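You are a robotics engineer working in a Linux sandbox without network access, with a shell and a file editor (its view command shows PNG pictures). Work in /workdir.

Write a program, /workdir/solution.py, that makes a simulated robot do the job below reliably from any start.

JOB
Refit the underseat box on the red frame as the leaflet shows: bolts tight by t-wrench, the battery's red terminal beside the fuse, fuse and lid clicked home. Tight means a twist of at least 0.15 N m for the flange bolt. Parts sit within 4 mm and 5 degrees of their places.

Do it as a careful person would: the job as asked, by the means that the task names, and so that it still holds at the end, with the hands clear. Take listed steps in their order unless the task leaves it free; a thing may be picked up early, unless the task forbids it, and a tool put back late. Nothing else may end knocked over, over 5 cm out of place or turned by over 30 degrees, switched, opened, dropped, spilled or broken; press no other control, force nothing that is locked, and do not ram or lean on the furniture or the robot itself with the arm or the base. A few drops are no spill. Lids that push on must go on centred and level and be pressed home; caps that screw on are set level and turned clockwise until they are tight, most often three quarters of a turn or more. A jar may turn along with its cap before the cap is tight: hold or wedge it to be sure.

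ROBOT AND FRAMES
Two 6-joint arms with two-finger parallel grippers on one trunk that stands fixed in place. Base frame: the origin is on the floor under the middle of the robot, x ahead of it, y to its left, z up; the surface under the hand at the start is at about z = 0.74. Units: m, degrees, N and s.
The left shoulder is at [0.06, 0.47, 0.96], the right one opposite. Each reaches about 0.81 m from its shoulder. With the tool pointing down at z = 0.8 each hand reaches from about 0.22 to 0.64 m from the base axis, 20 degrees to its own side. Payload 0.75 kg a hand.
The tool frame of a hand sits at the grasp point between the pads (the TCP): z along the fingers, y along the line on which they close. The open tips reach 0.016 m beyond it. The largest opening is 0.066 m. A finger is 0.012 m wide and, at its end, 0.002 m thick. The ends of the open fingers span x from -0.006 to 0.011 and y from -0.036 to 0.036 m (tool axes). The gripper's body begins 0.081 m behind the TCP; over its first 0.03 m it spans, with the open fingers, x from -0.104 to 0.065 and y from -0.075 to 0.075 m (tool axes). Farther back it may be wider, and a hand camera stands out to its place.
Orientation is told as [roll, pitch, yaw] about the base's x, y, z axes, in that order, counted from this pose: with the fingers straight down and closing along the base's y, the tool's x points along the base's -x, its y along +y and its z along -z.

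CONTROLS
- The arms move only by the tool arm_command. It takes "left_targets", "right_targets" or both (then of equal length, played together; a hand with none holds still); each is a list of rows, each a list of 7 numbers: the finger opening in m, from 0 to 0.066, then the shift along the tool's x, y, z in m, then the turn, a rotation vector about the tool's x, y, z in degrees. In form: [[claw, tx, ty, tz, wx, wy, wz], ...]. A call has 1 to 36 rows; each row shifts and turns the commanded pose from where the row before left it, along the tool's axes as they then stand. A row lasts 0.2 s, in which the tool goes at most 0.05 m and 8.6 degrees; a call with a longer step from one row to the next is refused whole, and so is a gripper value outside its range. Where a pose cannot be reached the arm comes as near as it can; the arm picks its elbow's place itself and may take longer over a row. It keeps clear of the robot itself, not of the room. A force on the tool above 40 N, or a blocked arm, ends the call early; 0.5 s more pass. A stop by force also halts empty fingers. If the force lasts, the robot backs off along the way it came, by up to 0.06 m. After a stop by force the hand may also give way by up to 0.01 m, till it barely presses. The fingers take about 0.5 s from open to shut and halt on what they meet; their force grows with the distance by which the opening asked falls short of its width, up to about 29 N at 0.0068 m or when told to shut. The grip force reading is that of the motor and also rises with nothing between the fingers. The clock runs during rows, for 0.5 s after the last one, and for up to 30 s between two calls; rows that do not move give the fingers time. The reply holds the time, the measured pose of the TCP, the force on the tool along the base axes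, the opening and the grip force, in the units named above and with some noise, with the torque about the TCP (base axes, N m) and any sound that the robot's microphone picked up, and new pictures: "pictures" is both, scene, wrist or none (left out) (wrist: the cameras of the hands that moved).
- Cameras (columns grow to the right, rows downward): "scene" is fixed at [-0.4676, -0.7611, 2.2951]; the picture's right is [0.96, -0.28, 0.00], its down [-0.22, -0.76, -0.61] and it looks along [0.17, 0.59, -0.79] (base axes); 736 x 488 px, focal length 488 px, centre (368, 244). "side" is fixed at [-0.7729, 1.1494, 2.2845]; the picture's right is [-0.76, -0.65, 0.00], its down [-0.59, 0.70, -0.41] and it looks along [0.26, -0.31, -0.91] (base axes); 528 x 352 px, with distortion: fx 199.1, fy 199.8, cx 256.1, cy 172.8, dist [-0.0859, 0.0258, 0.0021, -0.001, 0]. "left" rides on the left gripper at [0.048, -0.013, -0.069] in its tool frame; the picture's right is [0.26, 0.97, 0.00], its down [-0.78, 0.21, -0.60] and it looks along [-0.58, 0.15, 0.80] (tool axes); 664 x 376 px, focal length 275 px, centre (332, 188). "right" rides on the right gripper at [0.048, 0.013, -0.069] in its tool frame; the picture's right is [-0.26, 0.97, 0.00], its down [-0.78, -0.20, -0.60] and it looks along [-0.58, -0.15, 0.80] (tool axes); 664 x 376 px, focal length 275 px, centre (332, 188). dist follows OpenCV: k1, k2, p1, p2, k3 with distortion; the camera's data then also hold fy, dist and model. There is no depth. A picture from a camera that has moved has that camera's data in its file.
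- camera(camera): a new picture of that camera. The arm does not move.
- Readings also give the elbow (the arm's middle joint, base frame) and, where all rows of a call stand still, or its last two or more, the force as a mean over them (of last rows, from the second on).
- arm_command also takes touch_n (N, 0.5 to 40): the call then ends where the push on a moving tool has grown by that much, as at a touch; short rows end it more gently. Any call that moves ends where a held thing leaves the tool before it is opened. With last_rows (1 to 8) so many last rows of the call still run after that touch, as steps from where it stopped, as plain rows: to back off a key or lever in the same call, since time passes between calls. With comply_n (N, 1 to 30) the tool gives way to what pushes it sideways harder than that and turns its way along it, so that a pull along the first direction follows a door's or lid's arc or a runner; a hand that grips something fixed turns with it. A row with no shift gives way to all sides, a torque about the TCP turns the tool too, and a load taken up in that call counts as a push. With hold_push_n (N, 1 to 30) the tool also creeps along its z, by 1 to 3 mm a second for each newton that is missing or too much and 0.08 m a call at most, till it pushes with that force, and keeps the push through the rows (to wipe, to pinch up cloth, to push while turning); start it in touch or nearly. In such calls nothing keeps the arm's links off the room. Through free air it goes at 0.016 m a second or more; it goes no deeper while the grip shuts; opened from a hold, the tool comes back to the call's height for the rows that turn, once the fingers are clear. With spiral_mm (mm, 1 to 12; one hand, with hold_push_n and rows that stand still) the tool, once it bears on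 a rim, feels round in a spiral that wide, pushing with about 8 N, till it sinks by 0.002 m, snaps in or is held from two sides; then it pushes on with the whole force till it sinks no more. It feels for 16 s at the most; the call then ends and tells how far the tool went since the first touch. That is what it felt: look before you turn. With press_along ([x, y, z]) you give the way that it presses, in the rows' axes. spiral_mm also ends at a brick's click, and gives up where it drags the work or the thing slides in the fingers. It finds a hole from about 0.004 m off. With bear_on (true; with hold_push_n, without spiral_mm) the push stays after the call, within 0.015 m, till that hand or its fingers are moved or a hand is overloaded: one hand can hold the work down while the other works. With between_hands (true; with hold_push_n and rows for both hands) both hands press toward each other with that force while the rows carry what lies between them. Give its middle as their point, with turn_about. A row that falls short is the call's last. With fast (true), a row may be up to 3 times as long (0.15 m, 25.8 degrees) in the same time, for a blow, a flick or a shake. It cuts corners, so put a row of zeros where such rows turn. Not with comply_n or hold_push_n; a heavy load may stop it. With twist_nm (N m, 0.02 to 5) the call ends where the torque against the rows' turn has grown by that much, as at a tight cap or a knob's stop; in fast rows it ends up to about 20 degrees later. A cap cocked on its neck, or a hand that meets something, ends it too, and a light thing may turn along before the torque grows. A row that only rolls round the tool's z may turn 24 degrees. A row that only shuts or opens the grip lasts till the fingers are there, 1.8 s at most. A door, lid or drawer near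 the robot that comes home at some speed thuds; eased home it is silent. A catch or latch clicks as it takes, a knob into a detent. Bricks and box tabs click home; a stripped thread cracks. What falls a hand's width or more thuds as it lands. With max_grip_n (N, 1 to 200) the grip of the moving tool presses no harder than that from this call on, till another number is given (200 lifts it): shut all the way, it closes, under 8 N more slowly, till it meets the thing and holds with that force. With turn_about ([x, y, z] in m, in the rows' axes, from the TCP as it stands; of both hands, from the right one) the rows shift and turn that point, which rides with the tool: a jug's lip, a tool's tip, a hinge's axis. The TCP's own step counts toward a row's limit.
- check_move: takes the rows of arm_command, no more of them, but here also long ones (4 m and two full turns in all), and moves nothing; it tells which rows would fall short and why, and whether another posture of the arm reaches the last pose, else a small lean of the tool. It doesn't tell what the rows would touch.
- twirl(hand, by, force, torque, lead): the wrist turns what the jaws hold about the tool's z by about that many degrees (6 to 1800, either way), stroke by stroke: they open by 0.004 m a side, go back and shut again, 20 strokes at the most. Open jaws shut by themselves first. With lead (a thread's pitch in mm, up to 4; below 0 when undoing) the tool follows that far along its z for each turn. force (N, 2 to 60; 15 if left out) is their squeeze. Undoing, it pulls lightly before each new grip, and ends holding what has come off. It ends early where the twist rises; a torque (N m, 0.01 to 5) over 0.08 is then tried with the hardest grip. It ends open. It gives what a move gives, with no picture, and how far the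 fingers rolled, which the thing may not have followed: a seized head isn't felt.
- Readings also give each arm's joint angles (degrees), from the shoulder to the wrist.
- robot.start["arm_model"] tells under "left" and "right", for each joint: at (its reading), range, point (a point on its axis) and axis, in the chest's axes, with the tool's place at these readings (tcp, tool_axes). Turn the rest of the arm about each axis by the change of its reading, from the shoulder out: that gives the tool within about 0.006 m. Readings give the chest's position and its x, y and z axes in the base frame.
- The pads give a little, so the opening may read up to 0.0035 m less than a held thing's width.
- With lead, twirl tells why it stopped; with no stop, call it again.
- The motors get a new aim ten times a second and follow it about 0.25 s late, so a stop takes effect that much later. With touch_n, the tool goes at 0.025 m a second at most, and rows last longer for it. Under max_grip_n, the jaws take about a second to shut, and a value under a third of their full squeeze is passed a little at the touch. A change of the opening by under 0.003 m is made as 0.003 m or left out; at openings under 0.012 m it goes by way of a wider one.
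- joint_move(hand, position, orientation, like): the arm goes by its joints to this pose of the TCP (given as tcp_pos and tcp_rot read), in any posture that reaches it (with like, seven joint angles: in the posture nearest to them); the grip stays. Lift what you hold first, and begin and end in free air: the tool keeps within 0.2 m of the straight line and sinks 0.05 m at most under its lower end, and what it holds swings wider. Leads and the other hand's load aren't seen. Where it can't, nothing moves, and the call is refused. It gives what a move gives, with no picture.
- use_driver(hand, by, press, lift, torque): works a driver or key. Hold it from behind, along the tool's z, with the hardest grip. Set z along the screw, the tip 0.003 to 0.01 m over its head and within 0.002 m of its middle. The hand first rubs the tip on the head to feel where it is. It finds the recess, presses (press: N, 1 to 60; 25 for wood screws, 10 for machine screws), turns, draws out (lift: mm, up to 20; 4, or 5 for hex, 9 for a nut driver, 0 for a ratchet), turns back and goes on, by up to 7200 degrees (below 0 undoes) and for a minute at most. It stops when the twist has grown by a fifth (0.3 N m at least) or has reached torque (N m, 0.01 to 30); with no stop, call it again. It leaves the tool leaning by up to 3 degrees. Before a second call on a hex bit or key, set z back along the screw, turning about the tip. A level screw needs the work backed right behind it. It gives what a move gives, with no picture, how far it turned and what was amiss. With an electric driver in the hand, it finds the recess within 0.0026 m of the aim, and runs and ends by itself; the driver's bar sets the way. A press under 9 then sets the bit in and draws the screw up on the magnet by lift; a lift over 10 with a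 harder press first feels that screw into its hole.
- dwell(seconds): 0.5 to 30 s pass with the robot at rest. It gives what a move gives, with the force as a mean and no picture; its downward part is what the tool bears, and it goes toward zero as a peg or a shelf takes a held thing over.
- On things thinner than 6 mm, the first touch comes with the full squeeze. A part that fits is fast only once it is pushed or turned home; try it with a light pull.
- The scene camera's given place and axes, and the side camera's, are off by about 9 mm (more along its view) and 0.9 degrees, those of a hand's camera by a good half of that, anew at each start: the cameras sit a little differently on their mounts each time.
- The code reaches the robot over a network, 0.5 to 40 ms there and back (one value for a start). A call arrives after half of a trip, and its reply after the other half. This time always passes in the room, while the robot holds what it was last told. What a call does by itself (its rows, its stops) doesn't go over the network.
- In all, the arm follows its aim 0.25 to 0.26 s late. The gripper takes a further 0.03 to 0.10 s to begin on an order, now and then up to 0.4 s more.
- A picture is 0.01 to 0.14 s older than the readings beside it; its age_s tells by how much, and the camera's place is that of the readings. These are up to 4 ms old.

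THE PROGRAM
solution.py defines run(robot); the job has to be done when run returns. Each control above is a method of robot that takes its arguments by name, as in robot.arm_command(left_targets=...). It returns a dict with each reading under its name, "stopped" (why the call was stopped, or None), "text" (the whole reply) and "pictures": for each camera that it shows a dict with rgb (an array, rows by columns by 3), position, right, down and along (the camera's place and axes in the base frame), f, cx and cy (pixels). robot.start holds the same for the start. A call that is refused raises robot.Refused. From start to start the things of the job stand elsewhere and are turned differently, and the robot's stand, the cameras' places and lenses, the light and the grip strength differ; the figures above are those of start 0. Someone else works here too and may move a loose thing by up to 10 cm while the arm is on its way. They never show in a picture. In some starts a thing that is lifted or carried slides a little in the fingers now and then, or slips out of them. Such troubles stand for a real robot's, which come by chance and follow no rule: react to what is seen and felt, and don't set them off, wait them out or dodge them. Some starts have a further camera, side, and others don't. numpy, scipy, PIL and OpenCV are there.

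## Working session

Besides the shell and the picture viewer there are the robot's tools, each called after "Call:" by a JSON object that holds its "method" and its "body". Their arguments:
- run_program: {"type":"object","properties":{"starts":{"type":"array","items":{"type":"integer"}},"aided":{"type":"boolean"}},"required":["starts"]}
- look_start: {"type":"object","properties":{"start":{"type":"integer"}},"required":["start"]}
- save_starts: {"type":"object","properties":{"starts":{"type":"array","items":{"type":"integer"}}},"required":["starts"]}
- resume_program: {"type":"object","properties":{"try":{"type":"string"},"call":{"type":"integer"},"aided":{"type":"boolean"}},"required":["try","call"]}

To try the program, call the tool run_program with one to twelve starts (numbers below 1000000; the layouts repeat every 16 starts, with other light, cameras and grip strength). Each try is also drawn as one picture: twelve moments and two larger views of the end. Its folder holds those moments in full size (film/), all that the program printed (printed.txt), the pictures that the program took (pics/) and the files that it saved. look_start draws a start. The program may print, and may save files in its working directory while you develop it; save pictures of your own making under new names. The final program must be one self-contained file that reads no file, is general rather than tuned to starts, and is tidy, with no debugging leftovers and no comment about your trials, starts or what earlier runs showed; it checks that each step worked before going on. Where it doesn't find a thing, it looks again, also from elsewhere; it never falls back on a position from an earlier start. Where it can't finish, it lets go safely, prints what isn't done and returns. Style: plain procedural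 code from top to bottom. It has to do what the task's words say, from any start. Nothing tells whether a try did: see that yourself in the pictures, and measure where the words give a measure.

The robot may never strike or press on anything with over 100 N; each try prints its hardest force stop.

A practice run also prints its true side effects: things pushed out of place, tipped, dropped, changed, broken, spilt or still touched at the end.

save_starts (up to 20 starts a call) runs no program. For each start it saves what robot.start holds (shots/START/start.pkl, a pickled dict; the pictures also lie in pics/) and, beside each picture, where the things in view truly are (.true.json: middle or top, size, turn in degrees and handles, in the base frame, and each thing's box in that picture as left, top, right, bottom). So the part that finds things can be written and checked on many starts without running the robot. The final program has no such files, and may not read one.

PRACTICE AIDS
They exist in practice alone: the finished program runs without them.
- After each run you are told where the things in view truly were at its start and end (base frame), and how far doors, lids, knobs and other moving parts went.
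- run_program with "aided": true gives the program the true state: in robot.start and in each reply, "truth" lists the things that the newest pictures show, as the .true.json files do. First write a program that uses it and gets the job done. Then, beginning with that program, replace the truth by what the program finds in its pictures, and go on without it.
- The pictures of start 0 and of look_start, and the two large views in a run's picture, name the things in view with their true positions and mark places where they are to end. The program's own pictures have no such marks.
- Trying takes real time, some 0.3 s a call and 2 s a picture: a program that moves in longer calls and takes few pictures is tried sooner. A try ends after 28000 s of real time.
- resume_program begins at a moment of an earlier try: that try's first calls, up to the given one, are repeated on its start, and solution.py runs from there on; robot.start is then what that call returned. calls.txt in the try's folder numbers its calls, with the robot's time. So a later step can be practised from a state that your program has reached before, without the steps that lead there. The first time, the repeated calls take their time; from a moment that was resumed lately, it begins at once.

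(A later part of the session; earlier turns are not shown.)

```bash
cd /workdir; cat src/p8.py src/p9b.py
```

```text
# ------------------------------------------------------ taking and putting

def lowest(h, T, gap, name, most=0.003):
    """The tool's pose T, raised just enough for the fingers to stay off what is around."""
    poses = [up(z) @ T for z in np.arange(0, most + 1e-6, 0.0005)]
    return max(poses, key=lambda U: min(distances(at(U, hand_points(gap)), (name,)).min(), 0.0005))


def go_above(h, T, height, gap=None):
    """Travel to a place above T, in the posture that also reaches T. A load that cannot be lifted there
    arrives tipped, so that the shoulder only has to sink from there on."""
    q = posture(h, T, 1.5)
    travel(h, solve(h, up(height) @ (T if q is None or may_rise(h, q) else tipped(h, T, 5)), q, 1.5), gap)


def pinch(h, T, gap):
    """Lower the tool to T with the fingers open by `gap`, shut them and give their opening."""
    line(h, up(0.008) @ T, gap, step=0.008)
    learn(h)
    settle(h, up(0.008) @ T, tolerance=0.0007, tries=4)
    if here(h)[2, 3] > T[2, 3] + 0.011:
        raise Failed('the fingers have landed on something')
    line(h, T, step=0.003)
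    settle(h, T, tolerance=0.001, tries=2)
    return grip(h, 0)


def carry(h, name, I):
    """Note that a hand holds a thing, whose pose in the tool frame is I."""
    hold(h, name, at(I, outline(name)), *load_of(name, inv(I)))
    ARM[h]['inside'] = I
    WORLD.pop(name, None)


def holder(name):
    return next((h for h in HANDS if ARM[h]['thing'] == name), None)


def held(h):
    """The pose of the thing in a hand."""
    return here(h) @ ARM[h]['inside']


def finger_solids(T, gap):
    return [ConvexHull(at(T, part)).equations * [1, 1, 1, -1] for part in finger_parts(gap)]


def see_held(name, views, I, gap, down):
    """The pose, in the tool frame, of a thing that was at I between the fingers, and its score. It may have
    swung about the pads, or slid `down`."""
    fingers, doubt = finger_solids(np.eye(4), gap), kind(name)['doubt']
    model, spins = (BOLT_CLOSE, range(0, 60, 8)) if name in BOLTS else (kind(name)['model'], [0])
    changes = np.array([[*down * drop, droop * doubt[3], swing, 0] for swing in range(-30, 31, 2)
                        for drop in (0, 2, 4, 6, 9) for droop in (-2, -1, 0, 1, 2)])
    scores = edge_scores(views, model, I, changes, 2, fingers, PAD)[0]
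    likely = changes[np.argsort(0.001 * np.abs(changes).sum(1) - scores)]
    starts = [np.zeros(6), likely[0], likely[np.abs(likely - likely[0]).max(1) > 5][0]]
    fits = [refine(views, model, shift(PAD) @ twist(change) @ shift(-PAD) @ I @ pose(rz(spin)), doubt, solids=fingers, pivot=PAD)
            for change, spin in product(starts, spins)]
    fits = [(J @ pose(rz(bearing((inv(J) @ I)[:3, 0]) * (name in BOLTS))), score) for J, score in fits]
    return max(fits, key=lambda fit: fit[1] - 0.003 * angle(fit[0], I) - 6 * np.linalg.norm(at(fit[0] @ inv(I), PAD) - PAD))


def check_hold(h):
    """Make sure that a hand still holds its thing, and see how it sits between the fingers. Of the box its own
    camera shows too little, so the other hand looks too."""
    name, how, T = ARM[h]['thing'], ARM[h]['grip'], here(h)
    if abs(opening(h) - how['width']) > 0.0015 + 0.2 * how['width'] or opening(h) < 0.001:
        raise Failed('the %s is not well in the hand' % name)
    if how['seats']:
        views = [dict(snap(h), free=WHOLE)]
        if name == 'box':
            views += look(at(held(h), 0.1 * Z), 0.33, 2, (), (10, 60), OTHER[h])
            park(OTHER[h])
        views = [dict(view, camera=inv(T) @ view['camera']) for view in views]
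        I, score = see_held(name, views, ARM[h]['inside'], opening(h), -T[2, :3])
        print('   hold', name, desc(inv(ARM[h]['inside']) @ I), round(score, 2), opening(h), 'tilt %.0f' % slant((here(h) @ I)[:3, 2]), NOW['is'](name, here(h) @ I))  # DBG
        NOW['extra'].append((NOW['pictures'], len(views), name, h, ARM[h]['inside'], I, T, how))  # DBG
        if score > 0.15:
            carry(h, name, I)


def take(h, name, how, T):
    """Pick a thing up from where it is known to be, with the tool at T."""
    K, P = kind(name), PLACE[name]
    NOW['tried'].append(T)
    q = solve(h, up(K['rise']) @ T, posture(h, T), 1.5)
    travel(h, q, next((gap for gap in (0.066, 0.045) if clearance(h, q, gap) > 0.006), how['gap']))
    seen, score = refine([snap(h)], K['model'], P, [1.2, 1.2, 0.3, 0.3, 0.3, K['doubt'][5]], pull=0.005)
    print('   pre', name, h, desc(T), ((seen - P)[:3, 3] * 1000).round(1), round(score, 2), NOW['is'](name, seen))  # DBG
    if score < 0.1:
        raise Failed('the %s is not where it was' % name)
    shifts, T = slide(h, name, P, T), seen @ inv(P) @ T
    put(name, seen)
    if pinch(h, lowest(h, T, how['gap'], name), how['gap']) < 0.001:
        NOW['missed'].append(middle(name))
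        raise Failed('the fingers missed the %s' % name)
    I = shift((inv(here(h)) @ T)[:3, 3] * [1, 0, 1]) @ inv(how['tool'])
    for by in shifts:
        line(h, shift(by + 0.001 * Z) @ T, step=0.003)
        put(name, shift(by) @ seen)
    if shifts:
        T = shift(shifts[-1]) @ T
        learn(h, 0.5)
        print('   slid', by, desc(inv(T) @ here(h)), strain(h, joints(h), load_of(name, inv(I))))  # DBG
    ARM[h].update(grip=how, taken=goal(h))
    carry(h, name, I)
    NOW['limit'] = np.clip(strain(h, joints(h)) + 0.3, STALL - 0.55, STALL + 0.1)
    line(h, up(K['rise']) @ T, step=0.008)
    check_hold(h)
    NOW['tried'].pop()


def let_go(h, gap, rise):
    """Open the fingers and raise the hand."""
    hold(h)
    follow(h, [joints(h)], gap)
    line(h, up(rise) @ goal(h), step=0.008)


def put_down(h, P):
    """Set the held thing down at P."""
    name, gap = ARM[h]['thing'], ARM[h]['grip']['gap']
    T, rise = lowest(h, P @ inv(ARM[h]['inside']), gap, name), kind(name)['rise']
    print('   put down', name, desc(P))  # DBG
    go_above(h, T, rise)
    line(h, T, step=0.005)
    put(name, P)
    let_go(h, gap, rise)


def ways_on(h, endings, places, left):
    """The effort of each way to go on with the thing in a hand: the endings, the places, and last of all putting
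    it back. A slight swing in the fingers is overlooked where that helps, any swing where nothing else does."""
    name, how, seen = ARM[h]['thing'], ARM[h]['grip'], ARM[h]['inside']
    meant, slight = inv(how['tool']), 4 if 'lies' in kind(name) else 1.5
    nearer = pose(between(seen, meant, slight / max(angle(seen, meant), slight))[:3, :3], seen[:3, 3])
    tables = [np.r_[efforts(h, name, dict(how, tool=inv(I)), endings, places) + left + extra, 1e3]
              for I, extra in ((seen, 0), (nearer, 1.5), (meant, 100))]
    best = np.argmin(np.min(tables, 1))
    if best == 1:
        carry(h, name, nearer)
    return tables[best]


def where_taken(h):
    """The pose of the held thing with the hand back where it took it."""
    P = ARM[h]['taken'] @ ARM[h]['inside']
    heights = [at(T, outline(ARM[h]['thing']))[:, 2].min() for T in (P, PLACE[ARM[h]['thing']])]
    return up(max(0, heights[1] - heights[0])) @ P


def fetch(name, endings):
    """Bring a thing above its place, in a grip in which it can be fitted there; gives the hand and the
    ending that it can take. With no endings, the thing is put aside."""
    for leg in range(6):
        locate(name)
        h, how, T, places, left = plan(name, PLACE[name], endings, NOW['chance'])
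        park(OTHER[h])
        take(h, name, how, T)
        costs = ways_on(h, endings, places, left)
        while costs.argmin() < len(endings):
            k = costs.argmin()
            go_above(h, endings[k][0] @ inv(ARM[h]['inside']), (endings[k][-1] - endings[k][0])[2, 3])
            check_hold(h)
            costs = np.where(np.isinf(costs), np.inf, ways_on(h, endings, places, left))
            if np.isfinite(costs[k]) or ARM[h]['mass'] > HEAVY:
                return h, endings[k]
        put_down(h, (places + [where_taken(h)])[costs.argmin() - len(endings)])
        if not endings:
            return None
    raise Failed('the %s could not be brought into a good grip' % name)


def enter(h, P, mouth, entry, play, lever, check, turns=()):
    """Lower the held thing toward P and by `entry` into an opening whose mouth is `mouth` above P. Where it
    lands on the rim, try again turned or beside that place. Gives the tool's pose that takes it on to P."""
    def sunk():
        return (P[2, 3] + mouth - held(h)[2, 3]) / entry

    ahead = unit((P @ inv(ARM[h]['inside']))[:3, :3] @ (Z - X) * [1, 1, 0] + 1e-9)
    beside = np.cross(Z, ahead)
    around = [(-a, -b, 0) for a, b in [(0, 0), (0.6, 0), *ring(1.1, 6)[[1, 5, 3, 0, 2, 4]], *ring(2, 7)]]
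    for a, b, turn in around[:4] + [(-0.3, 0, turn) for turn in turns] + around[4:]:
        I = ARM[h]['inside']
        T = shift((a * ahead + b * beside) * play) @ P @ pose(rz(turn)) @ inv(I)
        line(h, up(mouth + 0.0045) @ T, step=0.008)
        learn(h)
        settle(h, up(mouth + 0.0035) @ T, I[:3, 3], 0.3 * play + 0.0001, lever, 6)
        line(h, up(mouth - entry) @ T, step=0.003)
        print('   enter', round(a, 1), round(b, 1), turn, desc(inv(P) @ held(h)), NOW['spy'](h))  # DBG
        if 0.35 < sunk() < 0.6:    # it may only have slid in the fingers
            check(h)
        if sunk() > 0.35:
            return shift((here(h) - T)[:3, 3] * [1, 1, 0]) @ T
        line(h, up(mouth + 0.008) @ T, step=0.004)
        check(h)
    raise Failed('the %s does not go in' % ARM[h]['thing'])


# ------------------------------------------------------------------ the job

def set_down(h):
    """Lower the held thing straight down onto whatever is under it, and let go."""
    name = ARM[h]['thing']
    points = np.r_[at(held(h), kind(name).get('body', outline(name))), at(here(h), hand_points(opening(h)))]
    drop = next(z for z in np.arange(0, 1, 0.002) if distances(points - z * Z).min() < 0.001)
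    line(h, up(-drop) @ here(h), step=0.005)
    put(name, held(h))
    let_go(h, min(opening(h) + 0.012, 0.066), 0.03)


def recover():
    """After a mishap: put down what is held, or note where it was lost, and get the hands clear."""
    for name in ('unseen', 'astray', *[ARM[h]['thing'] for h in HANDS]):
        WORLD.pop(name, None)
    for h in HANDS:
        name = ARM[h]['thing']
        if name and opening(h) < 0.0015:
            PLACE[name] = held(h)
            hold(h)
        elif name and name != 'wrench':
            try:
                places = rest_places(name, held(h)[:3, 3])
                put_down(h, (places + [where_taken(h)])[ways_on(h, [], places, 0).argmin()])
            except Failed:
                if ARM[h]['thing']:
                    set_down(h)
        if not ARM[h]['thing']:
            grip(h, min(opening(h) + 0.012, 0.066))
            park(h)


STEPS = [('finding the things', explore, ()), ('the box on the frame', fit_box, ()),
         ('lining up the box', line_up_box, ()),
         *[('starting %s' % name, start_bolt, (n,)) for n, name in enumerate(BOLTS)],
         *[('tightening %s' % name, tighten, (n,)) for n, name in enumerate(BOLTS)],
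         ('the wrench back in its stand', return_wrench, ()),
         ('the battery', fit_battery, ()), ('the fuse', fit_fuse, ()), ('the lid', fit_lid, ())]


def do(step, arguments):
    """Do a step, trying again after a mishap; tells if it got done."""
    for attempt in range(8):
        NOW['chance'] = min(attempt, 4)
        try:
            if attempt:
                recover()
            step(*arguments)
            return True
        except (Failed, NOW['robot'].Refused) as trouble:
            print('Trouble:', trouble)
    return False


def run(robot):
    begin(robot)
    left = list(STEPS)
    while left and do(*left[0][1:]):
        left.pop(0)
    if holder('wrench') and not do(return_wrench, ()) and holder('wrench'):
        do(set_down, (holder('wrench'),))
    do(recover, ())
    print('Not done: ' + ', '.join(what for what, _, _ in left) if left else 'Done.')
```

```bash
cd /workdir; cat src/p1.py src/p2.py
```

```text
"""Refit the underseat box on the red frame: box, four bolts, battery, fuse, lid."""
from heapq import heappop, heappush
from itertools import combinations, product

import cv2
import numpy as np
import scipy.sparse as sparse
from scipy.sparse.csgraph import connected_components, dijkstra
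from scipy.spatial import ConvexHull
from scipy.spatial.distance import cdist
from scipy.spatial.transform import Rotation

MM = 0.001
X, Y, Z = np.eye(3)
HANDS = ('left', 'right')
OTHER = {'left': 'right', 'right': 'left'}
SIDE = {'left': 1, 'right': -1}
RANDOM = np.random.default_rng(0)

NOW = {}      # the robot, its last readings and the height of the table
ARM = {}      # for each hand: its calibration, its last order and what it holds
PLACE = {}    # for each thing: its pose
WORLD = {}    # for each thing: the blocks that the arms have to keep clear of
THREADS = {}  # for two of the frame's holes: their place, and the views that showed them
FITTED = set()    # the things that are in their places


class Failed(Exception):
    """A step could not be done."""


# ---------------------------------------------------------------- geometry

def unit(v):
    return np.asarray(v, float) / np.linalg.norm(v, axis=-1, keepdims=True)


def rot(axis, degrees):
    return Rotation.from_rotvec(np.asarray(axis, float) * np.radians(degrees)).as_matrix()


def rz(degrees):
    c, s = np.cos(np.radians(degrees)), np.sin(np.radians(degrees))
    return np.array([[c, -s, 0], [s, c, 0], [0, 0, 1]])


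def ry(degrees):
    c, s = np.cos(np.radians(degrees)), np.sin(np.radians(degrees))
    return np.array([[c, 0, s], [0, 1, 0], [-s, 0, c]])


def rvec(R):
    return np.degrees(Rotation.from_matrix(R).as_rotvec())


def pose(R, p=(0, 0, 0)):
    T = np.eye(4)
    T[:3, :3], T[:3, 3] = R, p
    return T


def shift(p):
    return pose(np.eye(3), p)


def up(height):
    return shift(Z * height)


def about(point, R):
    return shift(point) @ pose(R) @ shift(-np.asarray(point))


def inv(T):
    return pose(T[:3, :3].T, -T[:3, :3].T @ T[:3, 3])


def at(T, points):
    return np.asarray(points, float) @ T[:3, :3].T + T[:3, 3]


def twist(v):
    """The pose for a shift in mm and a rotation vector in degrees."""
    return pose(rot(v[3:], 1), np.asarray(v[:3]) * MM)


def apart(A, B):
    return np.linalg.norm(A[:3, 3] - B[:3, 3])


def angle(A, B):
    cosine = (np.sum(A[:3, :3] * B[:3, :3]) - 1) / 2
    return np.degrees(np.arccos(np.clip(cosine, -1, 1)))


def between(A, B, t):
    R = rot(rvec(B[:3, :3] @ A[:3, :3].T), t) @ A[:3, :3]
    return pose(R, A[:3, 3] + t * (B - A)[:3, 3])


def bearing(v):
    return np.degrees(np.arctan2(v[1], v[0]))


def slant(v):
    """The angle between a direction and the vertical."""
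    return np.degrees(np.arctan2(np.hypot(v[0], v[1]), v[2]))


def wrap(degrees, period=360):
    return (np.asarray(degrees) + period / 2) % period - period / 2


def level(T):
    return pose(rz(bearing(T[:3, 0])), T[:3, 3])


# -------------------------------------------------------------- kinematics

DOWN = np.diag([-1.0, 1, -1])
SHOULDER = {h: np.array([0.06, 0.47 * SIDE[h], 0.96]) for h in HANDS}
JOINT_SIGN = {'left': np.array([-1.0, 1, 1, -1, 1, -1]), 'right': np.ones(6)}
UPPER_ARM, FOREARM, HAND = np.array([0.0595, 0, 0.3]), 0.3, 0.1998
LOWEST = np.array([-175, -104, 2, -175, -105, -175])
HIGHEST = np.array([175, 70, 178, 175, 126, 175])
AHEAD = np.array([0, 9, 130, 0, 41, 0])    # in this posture the fingertips are about where they are read
STIFFNESS = np.array([300, 160, 250, 65, 110, 10])
STALL = 12.2    # N m; the shoulder can hold more than this, but it cannot rise against it
HEAVY = 0.3     # kg; a thing of this mass droops in the fingers, and cannot be lifted far out
PAD = np.array([2.7, 0, 12]) * MM    # middle of the fingertips' pads in the tool frame
MOUNT = {h: pose(Rotation.from_matrix([[0.2565 * s, -0.7752, -0.5772], [0.9666, 0.2057 * s, 0.1532 * s],
                                       [0, -0.5972, 0.8021]]).as_matrix(), [0.0477, -0.0127 * s, -0.0697])
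         for h, s in SIDE.items()}    # each hand's camera in its tool frame, by design


def pointing(azimuth, tilt, roll=0):
    """The tool leaning from straight down toward an azimuth; with no roll its camera is low."""
    return rz(azimuth) @ ry(-tilt) @ DOWN @ rz(roll)


def chain(h, q):
    """The joints' axes, a point on each of them, and the pose of the tool."""
    R1 = rz(q[0])
    R2 = R1 @ ry(q[1])
    R3 = R2 @ ry(q[2])
    R4 = R3 @ rz(q[3])
    R5 = R4 @ ry(q[4])
    elbow = SHOULDER[h] + R2 @ UPPER_ARM
    wrist = elbow + R3[:, 2] * FOREARM
    axes = np.array([Z, R1[:, 1], R2[:, 1], R3[:, 2], R4[:, 1], R5[:, 2]])
    points = np.array([SHOULDER[h], SHOULDER[h], elbow, wrist, wrist, wrist])
    return axes, points, pose(R5 @ rz(q[5]), wrist + R5[:, 2] * HAND)


def fk(h, q):
    return chain(h, q)[2]


def ik(h, T, near, margin):
    """The joint angles nearest to `near` that reach T, or None."""
    w = T[:3, 3] - T[:3, 2] * HAND - SHOULDER[h]
    upper, crank = np.linalg.norm(UPPER_ARM), slant(UPPER_ARM)
    cosine = (w @ w - upper ** 2 - FOREARM ** 2) / (2 * upper * FOREARM)
    if abs(cosine) > 1 - margin * 0.006:
        return None
    bend = np.arccos(min(cosine, 1))
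    lead = np.degrees(np.arctan2(FOREARM * np.sin(bend), upper + FOREARM * cosine))
    arm = [bearing(w), slant(w) - lead - crank, np.degrees(bend) + crank]
    M = (rz(arm[0]) @ ry(arm[1] + arm[2])).T @ T[:3, :3]
    a, b, c = bearing(M[:, 2]), slant(M[:, 2]), bearing([-M[2, 0], M[2, 1]])
    both = [np.array(arm + [a, b, c]), np.array(arm + [wrap(a + 180), -b, wrap(c + 180)])]
    fit = [q for q in both if np.all(q > LOWEST + margin) and np.all(q < HIGHEST - margin)]
    return min(fit, key=lambda q: np.abs(q - near).sum(), default=None)


def read_pose(h):
    R = Rotation.from_euler('xyz', NOW['read'][h + '_tcp_rot'], degrees=True).as_matrix()
    return pose(R @ DOWN, NOW['read'][h + '_tcp_pos'])


def joints(h):
    """The joint angles as read, made finer by the reading of the tool's pose."""
    q = np.delete(NOW['read'][h + '_joint angles'], 2) * JOINT_SIGN[h]
    fine = ik(h, read_pose(h), q, -10)
    return fine if fine is not None and np.abs(fine - q).max() < 0.15 else q


def opening(h):
    return NOW['read'][h + '_finger_gap']


def actual(h, q):
    """The true joint angles at these readings: the pose that is read is shifted, and the joints' zeros are off."""
    return ik(h, shift(ARM[h]['bias']) @ fk(h, q), q, -90) + ARM[h]['offsets']


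def tool_at(h, q):
    """Where the tool truly is at these joint readings."""
    return ARM[h]['base'] @ fk(h, actual(h, q))


def here(h):
    return tool_at(h, joints(h))


def goal(h):
    return tool_at(h, ARM[h]['q'])


def solve(h, T, near=None, margin=3):
    """The joint readings at which the tool truly is at T, or None."""
    arm = ARM[h]
    q = ik(h, inv(arm['base']) @ T, arm['q'] if near is None else near, margin)
    return None if q is None else ik(h, shift(-arm['bias']) @ fk(h, q - arm['offsets']), q, 0.5)


def arc(h, q0, q1, step=0.035, turn=7):
    """Even steps of the joints from q0 to q1."""
    Ts = [fk(h, q) for q in np.linspace(q0, q1, 7)]
    longest = max(max(apart(A, B) / step, angle(A, B) / turn) for A, B in zip(Ts, Ts[1:]))
    return list(np.linspace(q0, q1, int(6 * longest) + 2)[1:])


def trace(h, q0, poses, jump=35):
    """The joint angles along some poses of the tool, or None if one can't be reached."""
    qs = [q0]
    for T in poses:
        q = solve(h, T, qs[-1], 1.5)
        if q is None or np.abs(q - qs[-1]).max() > jump:
            return None
        qs.append(q)
    return qs[1:]


def straight(h, q0, B, step=0.02, turn=6):
    A = tool_at(h, q0)
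    n = int(max(apart(A, B) / step, angle(A, B) / turn)) + 1
    return trace(h, q0, [between(A, B, (i + 1) / n) for i in range(n)])


# ------------------------------------------------- driving the soft joints

def call(control, **arguments):
    reply = getattr(NOW['robot'], control)(**arguments)
    if 'left_tcp_pos' in reply:
        NOW['read'] = reply
    NOW['clicks'] += any(word in str(reply.get('heard')) for word in ('snap', 'click'))
    return reply


def torques(h, q, force, point):
    """The joint torques from a force on a point that is given in the tool frame."""
    axes, points, T = chain(h, q)
    return np.cross(axes, at(T, point) - points) @ force


def weights(h, q, mass, centre):
    """The joint torques from the arm's own weight, and those from a load with its centre in the tool frame."""
    axes, points, T = chain(h, q)
    shoulder, elbow, wrist = points[1:4]
    links = ((0.8, 0.3 * shoulder + 0.7 * elbow, 2), (0.35, 0.65 * elbow + 0.35 * wrist, 3),
             (0.45, 0.15 * elbow + 0.85 * wrist, 4), (0.85, wrist + 0.07 * T[:3, 2], 6))
    own = np.zeros(6)
    for kg, point, n in links:
        own[:n] -= 9.81 * kg * np.cross(axes[:n], point - points[:n])[:, 2]
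    return own, torques(h, q, -9.81 * mass * Z, centre)


def strain(h, q, load=None):
    """The torque on the shoulder, with what the hand holds or with a load of this mass and centre."""
    return sum(weights(h, q, *(load or (ARM[h]['mass'], ARM[h]['centre']))))[1]


def may_rise(h, q):
    return ARM[h]['mass'] < HEAVY or strain(h, q) < NOW['limit']


def tipped(h, T, degrees):
    """The tool's pose T with the wrist tipped toward the shoulder about the foot of what the hand holds."""
    outward = unit((at(T, -HAND * Z) - SHOULDER[h]) * [1, 1, 0])
    return about(at(T, ARM[h]['inside'][:3, 3]), rot(np.cross(outward, Z), degrees)) @ T


def spared(h, q0, q1):
    """The joints q1, with the load tipped a little if the shoulder would have to rise from q0 but cannot."""
    if q1[1] > q0[1] - 0.1 or may_rise(h, q0):
        return q1
    for degrees in np.arange(0, 6, 0.1):
        q = solve(h, tipped(h, tool_at(h, q1), -degrees), q1, 0.5)
        if q is not None and q[1] >= q0[1]:
            return q
    raise Failed('the %s shoulder cannot lift its load' % h)


def aim(h, q, way=0):
    """The aim that holds the joints at q against gravity, and against friction on their way."""
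    own, load = weights(h, q, ARM[h]['mass'], ARM[h]['centre'])
    sag = own * [0, 0.125, 0.15, 0.5, 0.3, 0] + np.degrees(load / STIFFNESS)
    friction = [0.13, 0.19, 0.12, 0.22, 0.25, 0.11] + np.abs(own + load) * [0, 0.08, 0.083, 0.12, 0, 0]
    return q - sag + friction * way


def send(h, aims, gap=None, **options):
    """Play a list of joint aims as rows, and tell if they ran to their end."""
    arm, rows = ARM[h], []
    arm['gap'] = arm['gap'] if gap is None else gap
    for q in aims:
        A, B = fk(h, arm['aim']), fk(h, q)
        n = int(max(apart(A, B) / 0.04, angle(A, B) / 7.5)) + 1
        for step in np.linspace(arm['aim'], q, n + 1)[1:]:
            B = fk(h, step)
            D, A = inv(A) @ B, B
            rows.append([float(x) for x in (arm['gap'], *D[:3, 3], *rvec(D[:3, :3]))])
        arm['aim'] = q
    for i in range(0, len(rows), 36):
        reply = call('arm_command', **{h + '_targets': rows[i:i + 36]}, **options)
        if reply['stopped'] or 'out of reach' in reply['text']:
            resync(h)
            if reply['stopped'] and not options:
                raise Failed('the %s arm was %s' % (h, reply['stopped']))
            return False
    return True


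def resync(h):
    """Order the pose in which the arm is, so that the running sum of the rows is known again."""
    arm = ARM[h]
    arm['q'] = joints(h)
    arm['aim'] = aim(h, arm['q'])
    T = fk(h, arm['aim'])
    turn = Rotation.from_matrix(T[:3, :3] @ DOWN).as_euler('xyz', degrees=True)
    like = np.insert(arm['q'] * JOINT_SIGN[h], 2, 0)
    try:
        call('joint_move', hand=h, position=T[:3, 3].tolist(), orientation=turn.tolist(), like=like.tolist())
    except NOW['robot'].Refused:
        arm['aim'] = arm['q']


def follow(h, qs, gap=None, **options):
    """Lead the joints through qs, taking up their friction on the way and easing off at the end.
    The more the shoulder bears, the more slowly it can rise."""
    last, way, aims = joints(h), np.zeros(6), []
    q = last
    for target in qs:
        target = spared(h, q, target)
        rows = int(max(q[1] - target[1], 0) / max(1.8 * (STALL - strain(h, q)), 0.25)) + 1
        for q in np.linspace(q, target, rows + 1)[1:]:
            moves = np.abs(q - last) > [0.03, 0.03 if may_rise(h, q) else 0.11, 0.03, 0.03, 0.03, 0.03]
            way, last = np.where(moves, np.sign(q - last), way), np.where(moves, q, last)
            aims.append(aim(h, q, 0.85 * way))
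    ARM[h]['q'] = q
    return send(h, aims + [aims[-1], aim(h, q)], gap, **options)


def learn(h, gain=0.2):
    """The sum of the rows drifts: after a move in free air, correct it by where the arm came to rest."""
    ARM[h]['aim'] = ARM[h]['aim'] + gain * np.clip(joints(h) - ARM[h]['q'], -2, 2)


def line(h, T, gap=None, step=0.02):
    qs = straight(h, ARM[h]['q'], T, step)
    if qs is None or not follow(h, qs, gap):
        raise Failed('a straight move is out of reach of the %s arm' % h)


def grip(h, gap):
    send(h, [ARM[h]['aim']] * 2, gap)
    return opening(h)


def settle(h, T, point=PAD, tolerance=0.0005, lever=0.012, tries=8):
    """Bring the tool to T by small pushes on a few joints at a time. What counts is the place of
    `point`, its height less than the rest, and the turn as it shows on an arm of length `lever`."""
    weight, boost = np.array([1, 1, 0.5]), np.full(6, 0.7)
    scatter = np.array([0.2, 0.35, 0.3, 0.2, 0.2, 0.1]) * MM
    for attempt in range(tries + 1):
        q = joints(h)
        now = tool_at(h, q)
        error = np.r_[(at(T, point) - at(now, point)) * weight, lever * np.radians(rvec((T @ inv(now))[:3, :3]))]
        if np.linalg.norm(error) < tolerance or attempt == tries:
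            break
        J = np.radians(np.r_[[torques(h, q, row, point) for row in np.diag(weight)], lever * chain(h, q)[0].T])
        plans, free = [], may_rise(h, q)
        for some in (list(c) for n in range(1, 6) for c in combinations(range(6), n)):
            dq = np.zeros(6)
            dq[some] = np.linalg.solve(J[:, some].T @ J[:, some] + 1e-7 * np.eye(len(some)), J[:, some].T @ error)
            if dq[1] >= 0 or free:
                plans.append((np.sum((error - J @ dq) ** 2) + 1e-7 * dq @ dq + np.sum(scatter[some] ** 2), dq))
        dq = min(plans, key=lambda plan: plan[0])[1]
        ARM[h]['q'] = q + dq
        send(h, [aim(h, q + dq, np.sign(dq) * boost)] * 2 + [aim(h, q + dq)])
        done = np.divide(joints(h) - q, dq, out=np.ones(6), where=dq != 0)
        boost += 0.12 * (done < 0.5) - 0.1 * (done > 1.5)
        learn(h, 0.3)
    ARM[h]['q'] = q
    return np.linalg.norm(error) < tolerance


def hold(h, name=None, points=(), mass=0, centre=PAD):
    """Note what a hand holds: its outline, mass and centre, in the tool frame."""
    ARM[h].update(thing=name, held=np.reshape(points, (-1, 3)), mass=mass, centre=centre)


def begin(robot):
    NOW.update(robot=robot, read=robot.start, table=0.74, pictures=0, clicks=0, missed=[], tried=[],
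               chance=0, limit=STALL)
    cv2.setNumThreads(1)
    for h in HANDS:
        ARM[h] = dict(gap=0.066, base=np.eye(4), bias=np.zeros(3), offsets=np.zeros(6), mount=MOUNT[h])
        hold(h)
        resync(h)
```

```bash
cd /workdir; cat src/p6.py; cat dev/dbg.py dev/stop.py dev/short.py
```

```text
# ------------------------------------------------ ways to hold and to move them

def tool_on(R, point, pad=PAD):
    """The pose of a tool that is turned by R and has its pads at a point."""
    return pose(R, point - R @ pad)


def facing(direction, closing):
    """The turn of a tool that points along a direction and closes along another."""
    z = unit(direction)
    y = unit(closing - z * (z @ closing))
    return np.c_[np.cross(y, z), y, z]


def grips(point, closing, leans, width, gap, dislike=0.0, direction=-Z, seats=True):
    """Grips on a point of a thing (mm), leaning about the line on which the fingers close. The fingers
    read `width` on it and open by `gap` to take it; `seats` tells if it can be fitted in such a grip."""
    return [dict(tool=tool_on(facing(rot(closing, -lean) @ direction, s * closing), np.array(point) * MM),
                 width=width * MM, gap=gap * MM, dislike=dislike + 0.4 * (min(abs(lean), 60) / 45) ** 2, seats=seats)
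            for lean in leans for s in (1, -1)]


def wall_grips(xs, depth):
    """Grips on the long walls of the box, `depth` under their rim."""
    found = []
    for x, side in product(xs, (1, -1)):
        y, beyond = np.interp([x, x + 1], *RIM[:len(RIM) // 2].T) * -1
        R = rz(bearing([1, beyond - y]) * side) @ rot(X, -4.5 * side)
        point = np.array([x, side * (y - 2), 109.4]) - depth * R[:, 2]
        found += grips(point, R[:, 1] * side, range(-30, 31, 10), 4.5, 30, abs(x - np.mean(xs)) / 40, -R[:, 2])
    return found


LEANS = list(product([0], (0, -8, 8, -15, 15)))
SKEWS = list(product((0, -15, 15, -30, 30), (0, -12, 12)))
KIND = dict(
    frame=dict(model=FRAME, blocks=frame_blocks, centre=(0, 0, 110)),
    rack=dict(model=RACK, blocks=rack_blocks, centre=(0, 0, 10)),
    stand=dict(model=STAND, blocks=stand_blocks, centre=(0, 0, STAND_TOP)),
    wrench=dict(model=WRENCH, hull=WRENCH_HULL, body=WRENCH['points'], blocks=wrench_blocks, mass=0.19,
                centre=(0, 0, 120), rests=[rot(X, 91.4)], rise=0.05, doubt=[1, 1, 1, 1, 1, 1], skews=LEANS,
                grips=grips((0, 0, 118), X, (-30, -15, 0, 15, 30), 7.5, 26, 0, -Y, False)[::2]),
    box=dict(model=BOX, hull=BOX_HULL, blocks=box_blocks, mass=0.5, centre=(0, 0, 50), rests=[np.eye(3)], rise=0.04,
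             doubt=[1, 1, 1, 4, 1, 1], skews=[(0, 0)], grips=wall_grips((-12, 14, 40), 24)),
    battery=dict(model=BATTERY, blocks=battery_blocks, mass=0.45, centre=(0, 0, 42), rests=[np.eye(3)], rise=0.04,
                 doubt=[2, 1, 2, 2, 3, 2], skews=LEANS,
                 grips=grips((0, 0, 70), X, (-42, -35, -25, -12, 0, 12, 25, 35, 42), 38.5, 60)),
    lid=dict(model=LID, blocks=lid_blocks, mass=0.05, centre=(5, 0, 3), rests=[np.eye(3)], rise=0.04,
             doubt=[2, 1, 2, 2, 3, 2], skews=LEANS,
             grips=grips((21, 0, 11), X, (-42, -35, -25, -12, 0, 12, 25, 35, 42), 9, 26)),
    fuse=dict(model=FUSE, blocks=fuse_blocks, mass=0.01, centre=(0, 0, 17), rests=[ry(87), np.eye(3)], rise=0.035,
              lies=[ry(87), ry(101), ry(73), ry(93) @ rz(18), ry(93) @ rz(-18), ry(88) @ rz(90), ry(0), ry(180)],
              scores=(0.5, 0.6), doubt=[1, 0.5, 1, 1, 4, 3], skews=SKEWS,
              grips=[dict(how, dislike=how['dislike'] + 4 * max(0, how['tool'][2, 0]))    # a low camera sees its foot
                     for how in grips((0, 0, 28), Y, (-30, -25, -20, -10, 0, 10, 20, 25, 30), 20.5, 34)]
              + grips((0, 0, 27), Y, (-43, 43), 20.5, 34, seats=False)
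              + grips((0, 0, 24), Y, (-115, -90, -65, 65, 90, 115), 20.5, 34, seats=False)
              + grips((0, 0, 24), X, (-115, -90, -65, -43, 43, 65, 90, 115), 15, 28, 0.3, seats=False)
              + grips((0, 0, 17), Z, (-25, 0, 25), 33.5, 48, 1.5, X, False)
              + grips((0, 0, 17), Z, (-25, 0, 25), 33.5, 48, 1.5, -X, False)),
    bolt=dict(model=BOLT, blocks=bolt_blocks, mass=0.01, centre=(0, 0, 3), rests=[ry(106)], rise=0.035,
              lies=[ry(106) @ rz(30), ry(100), ry(65) @ rz(15), ry(52), ry(180)],
              scores=(0.36, 0.45), doubt=[0.8, 0.5, 0.8, 2, 4, 3], skews=SKEWS,
              grips=grips((0, 0, 3.5), Y, (22, 35, 48, 55, 60, 63), 12.6, 24)[1::2]
              + grips((0, 0, 3.5), Y, (35, 50, 63, 80, 93, 106, 120, 137, 150), 12.6, 24, seats=False)
              + grips((0, 0, 3.5), Y, (65, 80, 93, 106, 120, 137, 150), 12.6, 19, 1, seats=False)
              + grips((0, 0, -7), Y, (80, 106, 128, 148), 4.3, 12, 1.5, seats=False)
              + grips((0, 0, -0.5), Z, (-20, 0, 20), 18.5, 28, 2, X, False)))


def kind(name):
    return KIND[name.split()[0]]


def outline(name):
    points = kind(name).get('hull', kind(name)['model'])['points']
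    return points[::len(points) // (500 if name == 'box' else 150) + 1]


def resting(model, R, place):
    """The pose of a shape that is turned by R and lies on the surface at `place`."""
    points = model['points'] @ R.T
    return pose(R, place - [*(points[:, :2].min(0) + points[:, :2].max(0)) / 2, min(points[:, 2].min(), 0)])


def load_of(name, tool):
    """The mass of a thing, and its centre in the frame of a tool that has this pose on it."""
    return kind(name)['mass'], at(inv(tool), np.array(kind(name)['centre']) * MM)


def effort(h, name, poses, grip, gap):
    """How awkward it is to lead a thing through some poses in a grip; infinite where it can't be done."""
    tools = [P @ grip['tool'] for P in poses]
    q = posture(h, tools[0]) if abs(tools[0][2, 1]) < 0.3 and tools[0][2, 2] < -0.4 else None
    rest = None if q is None else trace(h, q, tools[1:], 50)
    if rest is None:
        return np.inf
    qs, skip = np.array([q] + rest), (name, 'other arm', 'load')
    room = least_room(h, qs, gap, skip, 0.002)
    if room < 0.0005:
        return np.inf
    around = least_room(h, qs, gap, skip + ('table',), 0.012)
    elbow = min(min(q[2], actual(h, q)[2]) for q in qs)
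    wants = ((40 - elbow) / 15, (25 - np.abs(qs[:, 4]).min()) / 8, (0.006 - room) / 0.002,
             (0.014 - around) / 0.007, (strain(h, q, load_of(name, grip['tool'])) - STALL + 0.7) / 0.8)
    return grip['dislike'] + np.sum(np.maximum(wants, 0) ** 2)


def slide(h, name, P, T):
    """The shifts over the table, one after the other, that bring a thing at P with the tool on it at T to
    where it can be lifted, or None. Small things are pushed aside only if need be."""
    load, points = load_of(name, inv(P) @ T), at(P, outline(name))
    if load[0] < HEAVY:
        return []
    for spare, small in ((0.8, []), (0.45, []), (0.6, BOLTS + ['fuse']), (0.2, [])):
        skip, seen = (name, 'table', 'other arm', 'load', *small), {(0, 0)}
        ways = [(strain(h, posture(h, T, 1.5), load), distances(points, skip).min(), [(0, 0)])]
        while ways and len(seen) < 250:
            torque, room, way = heappop(ways)
            if torque < STALL - spare:
                return [np.r_[cell, 0] * 0.01 for cell in way[1:]]
            for cell in set(product(*[(c - 1, c, c + 1) for c in way[-1]])) - seen:
                seen.add(cell)
                by = np.r_[cell, 0] * 0.01
                q, left = posture(h, shift(by) @ T), distances(points + by, skip).min()
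                if q is not None and left > min(0.004, room + 0.001) and clearance(h, q, 0.04, skip) > 0.003:
                    heappush(ways, (strain(h, q, load), left, way + [cell]))
    return None


def lifts(P, height):
    return [up(z) @ P for z in np.linspace(0.003, height, int(height / 0.04) + 2)]


def rest_places(name, near):
    """Poses in which a thing can be put down on the way: on the table and clear of the rest. A bolt can also
    stand on its head on a flange of the fitted box, for where the hands share no other place."""
    spots = NOW['spots'][distances(NOW['spots'], (name, 'table')) > 0.025]
    reach = np.array([np.linalg.norm(spots - SHOULDER[h], axis=1) for h in HANDS])
    room = np.minimum(distances(spots + 0.05 * Z, (name, 'table')), 0.09)
    wishes = [reach.max(0), np.linalg.norm(spots - near, axis=1), *np.abs(reach - 0.55)]
    places = []
    for R, yaw in product(kind(name)['rests'], range(0, 360, 20)):
        P = resting(kind(name)['model'], rz(yaw) @ R, np.zeros(3))
        points = at(P, outline(name))
        chosen = []
        for wish in wishes:
            order = np.argsort(wish - 3 * room + 0.2 * wishes[0])[:150]
            spot = next((s for s in spots[order] if distances(points + s, (name, 'table')).min() > 0.008), None)
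            if spot is not None and all(np.linalg.norm(spot - other) > 0.05 for other in chosen):
                chosen.append(spot)
        places += [shift(spot) @ P for spot in chosen]
        if name in BOLTS and 'box' in FITTED:
            places += [pose(rz(yaw) @ ry(180), at(PLACE['box'], np.array([x, y, COLLAR_TOP + 9]) * MM))
                       for x, y in ((-181, 0), (181, -25))]
    return places


def efforts(h, name, grip, endings, places):
    """The effort of fitting a thing by each of the endings in a grip, and of having it at each place."""
    return np.array([effort(h, name, way, grip, grip['width'] + 0.005) if grip['seats'] else np.inf for way in endings]
                    + [effort(h, name, lifts(P, kind(name)['rise']), grip, grip['gap']) for P in places])


def hazard(name, T, gap):
    """The risk in taking a thing with the tool at T: that the fingers land on something beside it if they are
    a little off, or that it goes wrong as it did before."""
    points = at(up(0.003) @ T, hand_points(gap))
    room = min(distances(points + [*offset, 0], (name, 'table')).min() for offset in ring(3, 8) * MM)
    return (min(room, 0) / 0.0007) ** 2 + 5 * sum(apart(T, U) < 0.005 and angle(T, U) < 10 for U in NOW['tried'])


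def plan(name, P, endings, chance=0.0):
    """How to take a thing at P so that it gets to its place with the least effort, directly or by way of
    places where it is taken anew. Gives the hand, the grip, the tool's pose, those places and what is
    left to do from each. With no endings the thing only has to be put aside."""
    keys = [(h, grip) for h in HANDS for grip in kind(name)['grips']]
    places, n = rest_places(name, P[:3, 3]), len(endings)
    table = np.array([efforts(h, name, grip, endings, places) for h, grip in keys])
    raised = np.array([place[2, 3] > NOW['table'] + 0.05 for place in places])
    left = np.r_[np.zeros(n), np.full(len(places), np.inf if n else 0)]
    for _ in range(3 if n else 0):
        left[n:] = (table[:, n:] + (table + left).min(1, keepdims=True)).min(0) + 3 + 4 * raised
    if name.startswith('bolt'):
        P = pose(rz(bearing(P[:3, 2])) @ ry(slant(P[:3, 2])), P[:3, 3])
    spins = range(0, 360, 20) if name.startswith('bolt') and P[2, 2] < -0.9 else [0]
    options = []
    for (k, (h, grip)), spin, (yaw, lean) in product(enumerate(keys), spins, kind(name)['skews']):
        skew = abs(yaw) / 8 + abs(lean) / 5
        bound = (table[k] + left)[n if skew else 0:].min(initial=np.inf) + skew + RANDOM.uniform(0, chance)
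        S = P @ pose(rz(spin))
        T = S @ grip['tool']
        S = about(at(T, PAD), rz(yaw) @ rot(np.cross(Z, T[:3, 1]), lean)) @ S
        options.append((bound, h, dict(grip, seats=grip['seats'] and not skew), S))
    best = (np.inf,)
    for bound, h, grip, S in sorted(options, key=lambda option: option[0]):
        if bound + grip['dislike'] < best[0]:
            T, total = S @ grip['tool'], bound + effort(h, name, lifts(S, kind(name)['rise']), grip, grip['gap'])
            total += total < best[0] and hazard(name, T, grip['gap'])
            if total < best[0] and slide(h, name, P, T) is not None:
                best = total, h, grip, T
    if np.isinf(best[0]):
        raise Failed('no hand can bring the %s to its place' % name)
    return (*best[1:], places, left)
import pickle,time,traceback
np.set_printoptions(suppress=True,linewidth=200,precision=3)
import builtins
_DBG=open('debug.txt','w',buffering=1)
def print(*a,**k):
    builtins.print(*a,file=_DBG)
    if a and str(a[0]).startswith(('Not done','Done','RESULT')): builtins.print(*[str(x)[:600] for x in a])
    if a and a[0]=='Trouble:': TROUBLES.append(str(a[1])[:70])
TROUBLES=[];LOG=[];EXTRA=[];PICS=[];SEEN=set()
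_call,_snap=call,snap
def call(control,**kw):
    r=_call(control,**kw)
    if 'truth' in r: NOW['truth']=r['truth']
    for l in r['text'].split('\n'):
        k=l.split(':')[0]
        if not any(s in k for s in('_tcp','_force','_torque','_gap','_joint','_elbow','chest','allow a turn','mean force','age_s','camera','picture','taken','stops so far')) and k!='t' and l.strip(): print('   [%d %s] %s'%(BASE[0]+len(LOG)+1,control,l[:300]))
    LOG.append((control,kw,{k:v for k,v in r.items() if k not in('pictures',)}))
    return r
def snap(h):
    v=_snap(h);v['call']=len(LOG);v['truth']=NOW.get('truth');v['t']=NOW['read']['t'];v['other']=joints(OTHER[h]);PICS.append({k:x for k,x in v.items() if k not in('rgb','free')});return v
def dump():
    pickle.dump(dict(log=LOG,pics=PICS,arm=ARM,world=WORLD,place=PLACE,extra=EXTRA,now={k:v for k,v in NOW.items() if k not in('robot','is','spy')}),open('log.pkl','wb'))
def desc(T): return '%s tilt %.1f az %.1f yaw %.1f'%((T[:3,3]*1000).round(1),slant(T[:3,2]),bearing(T[:3,2]),bearing(T[:3,0]))
def show(tag,h):
    r=NOW['read'];print('[%d]'%len(LOG),tag,'t',r['t'],'pad',(at(here(h),PAD)*1000).round(1),'miss',((at(here(h),PAD)-at(goal(h),PAD))*1000).round(1),'dq',(joints(h)-ARM[h]['q']).round(1),'F',r[h+'_wrist_force'],'M',r[h+'_ft_torque'],'gap',r[h+'_finger_gap'],r[h+'_finger_force'])
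def tell(*names):
    for t in NOW.get('truth') or []:
        if any(n in t['name'] for n in names): print('   truth',t['name'],t['centre'],t['yaw'],t['tilt'],{k:v for k,v in t.items() if k not in('name','centre','yaw','tilt','size','box','foot_top_z')})
_settle=settle
def settle(h,T,point=PAD,*a,**k):
    n=len(LOG);r=_settle(h,T,point,*a,**k)
    print('   settle',r,len(LOG)-n,((at(here(h),point)-at(T,point))*1000).round(1),rvec((here(h)@inv(T))[:3,:3]).round(1));return r
NAMES={'box':'underseat box','battery':'slim battery','lid':'battery lid','fuse':'fuse block','bolt':'flange bolt','wrench':'short t-wrench'}
def truly(name,P):
    "nearest true thing of that kind in the recent pictures"
    n=name.split()[0];m=KIND[n]['model']['points'];c=at(P,(m.min(0)+m.max(0))/2)
    for v in PICS[::-1][:12]:
        L=[(np.linalg.norm(c-t['centre']),i,t) for i,t in enumerate(v['truth'] or []) if t['name']==NAMES[n]]
        if L and min(L)[0]<0.03:
            t=min(L)[2];return '| TRUE off %s yaw %.0f tilt %.0f'%(((c-t['centre'])*1000).round(1),t['yaw'],t['tilt'])
    return '| none'
def spy(h):
    if 'truth' not in NOW: return ''
    snap(h);return truly(ARM[h]['thing'],held(h))
NOW['extra']=EXTRA;NOW['is']=truly;NOW['spy']=spy
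import glob,os
BASE=[0];STOP=[99];TRIES=[9]
_do=do
def state(): return dict(arm=ARM,world=WORLD,place=PLACE,fitted=FITTED,threads={n:(p,[{k:v[k] for k in('hand','q')} for v in V]) for n,(p,V) in THREADS.items()},now={k:v for k,v in NOW.items() if k not in('robot','is','spy','extra')},random=RANDOM.bit_generator.state)
def do(step,arguments):
    k=next((i for i,s in enumerate(STEPS) if s[1:]==(step,arguments)),-1)
    if k>=0:
        call('dwell',seconds=0.5)
        pickle.dump(dict(state(),k=k,calls=BASE[0]+len(LOG)),open('ck_%02d.pkl'%k,'wb'))
    print('== step',k,STEPS[k][0] if k>=0 else 'end','call',BASE[0]+len(LOG),'t',NOW['read']['t'],'cpu %.0f'%time.process_time(),'pics',len(PICS),time.strftime('%H:%M:%S'))
    if k>=STOP[0]: return False
    def traced(*a):
        try: step(*a)
        except Failed: snapfail();print(''.join(traceback.format_exc().splitlines(True)[3::2][:0]),[f.name for f in traceback.extract_tb(sys.exc_info()[2])]);raise
    n=[0]
    def limited(*a):
        n[0]+=1
        if n[0]>TRIES[0] and k>=0: raise KeyboardInterrupt
        traced(*a)
    try: return _do(limited,arguments)
    except KeyboardInterrupt: return False
import sys
_run,_begin=run,begin
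def resume(robot):
    for f in sorted(glob.glob('/workdir/runs/*/ck_*.pkl'),key=os.path.getmtime)[::-1]:
        D=pickle.load(open(f,'rb'));r=D['now']['read']
        if abs(r['t']-robot.start['t'])<0.35 and np.abs(np.subtract(r['left_tcp_pos'],robot.start['left_tcp_pos'])).max()<0.002:
            ARM.update(D['arm']);WORLD.update(D['world']);PLACE.update(D['place']);FITTED.update(D['fitted']);THREADS.update(D.get('threads',{}));NOW.update(D['now']);RANDOM.bit_generator.state=D['random']
            NOW.update(robot=robot,read=robot.start);cv2.setNumThreads(1);BASE[0]=D['calls'];print('resumed',f);return D['k']
    raise RuntimeError('no checkpoint at %s'%robot.start['t'])
def run(robot):
    try:
        if robot.start['t']==0: return _run(robot)
        left=STEPS[resume(robot):]
        while left and do(*left[0][1:]): left.pop(0)
        do(recover,())
        print('Not done: '+left[0][0] if left else 'Done.')
    except BaseException: print(traceback.format_exc());raise
    finally:
        print('RESULT t',NOW['read']['t'],'cpu %.0f'%time.process_time(),'calls',len(LOG),'pics',len(PICS),'troubles',TROUBLES);dump()
def snapfail():
    tb=sys.exc_info()[2];loc=[]
    while tb:
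        f=tb.tb_frame;loc.append((f.f_code.co_name,{k:v for k,v in f.f_locals.items() if isinstance(v,(str,float,int,np.ndarray))}));tb=tb.tb_next
    pickle.dump(dict(state(),loc=loc),open('fail_%d.pkl'%(BASE[0]+len(LOG)),'wb'))
STOP[0]=99;TRIES[0]=5
STEPS[2:12]=[]
```

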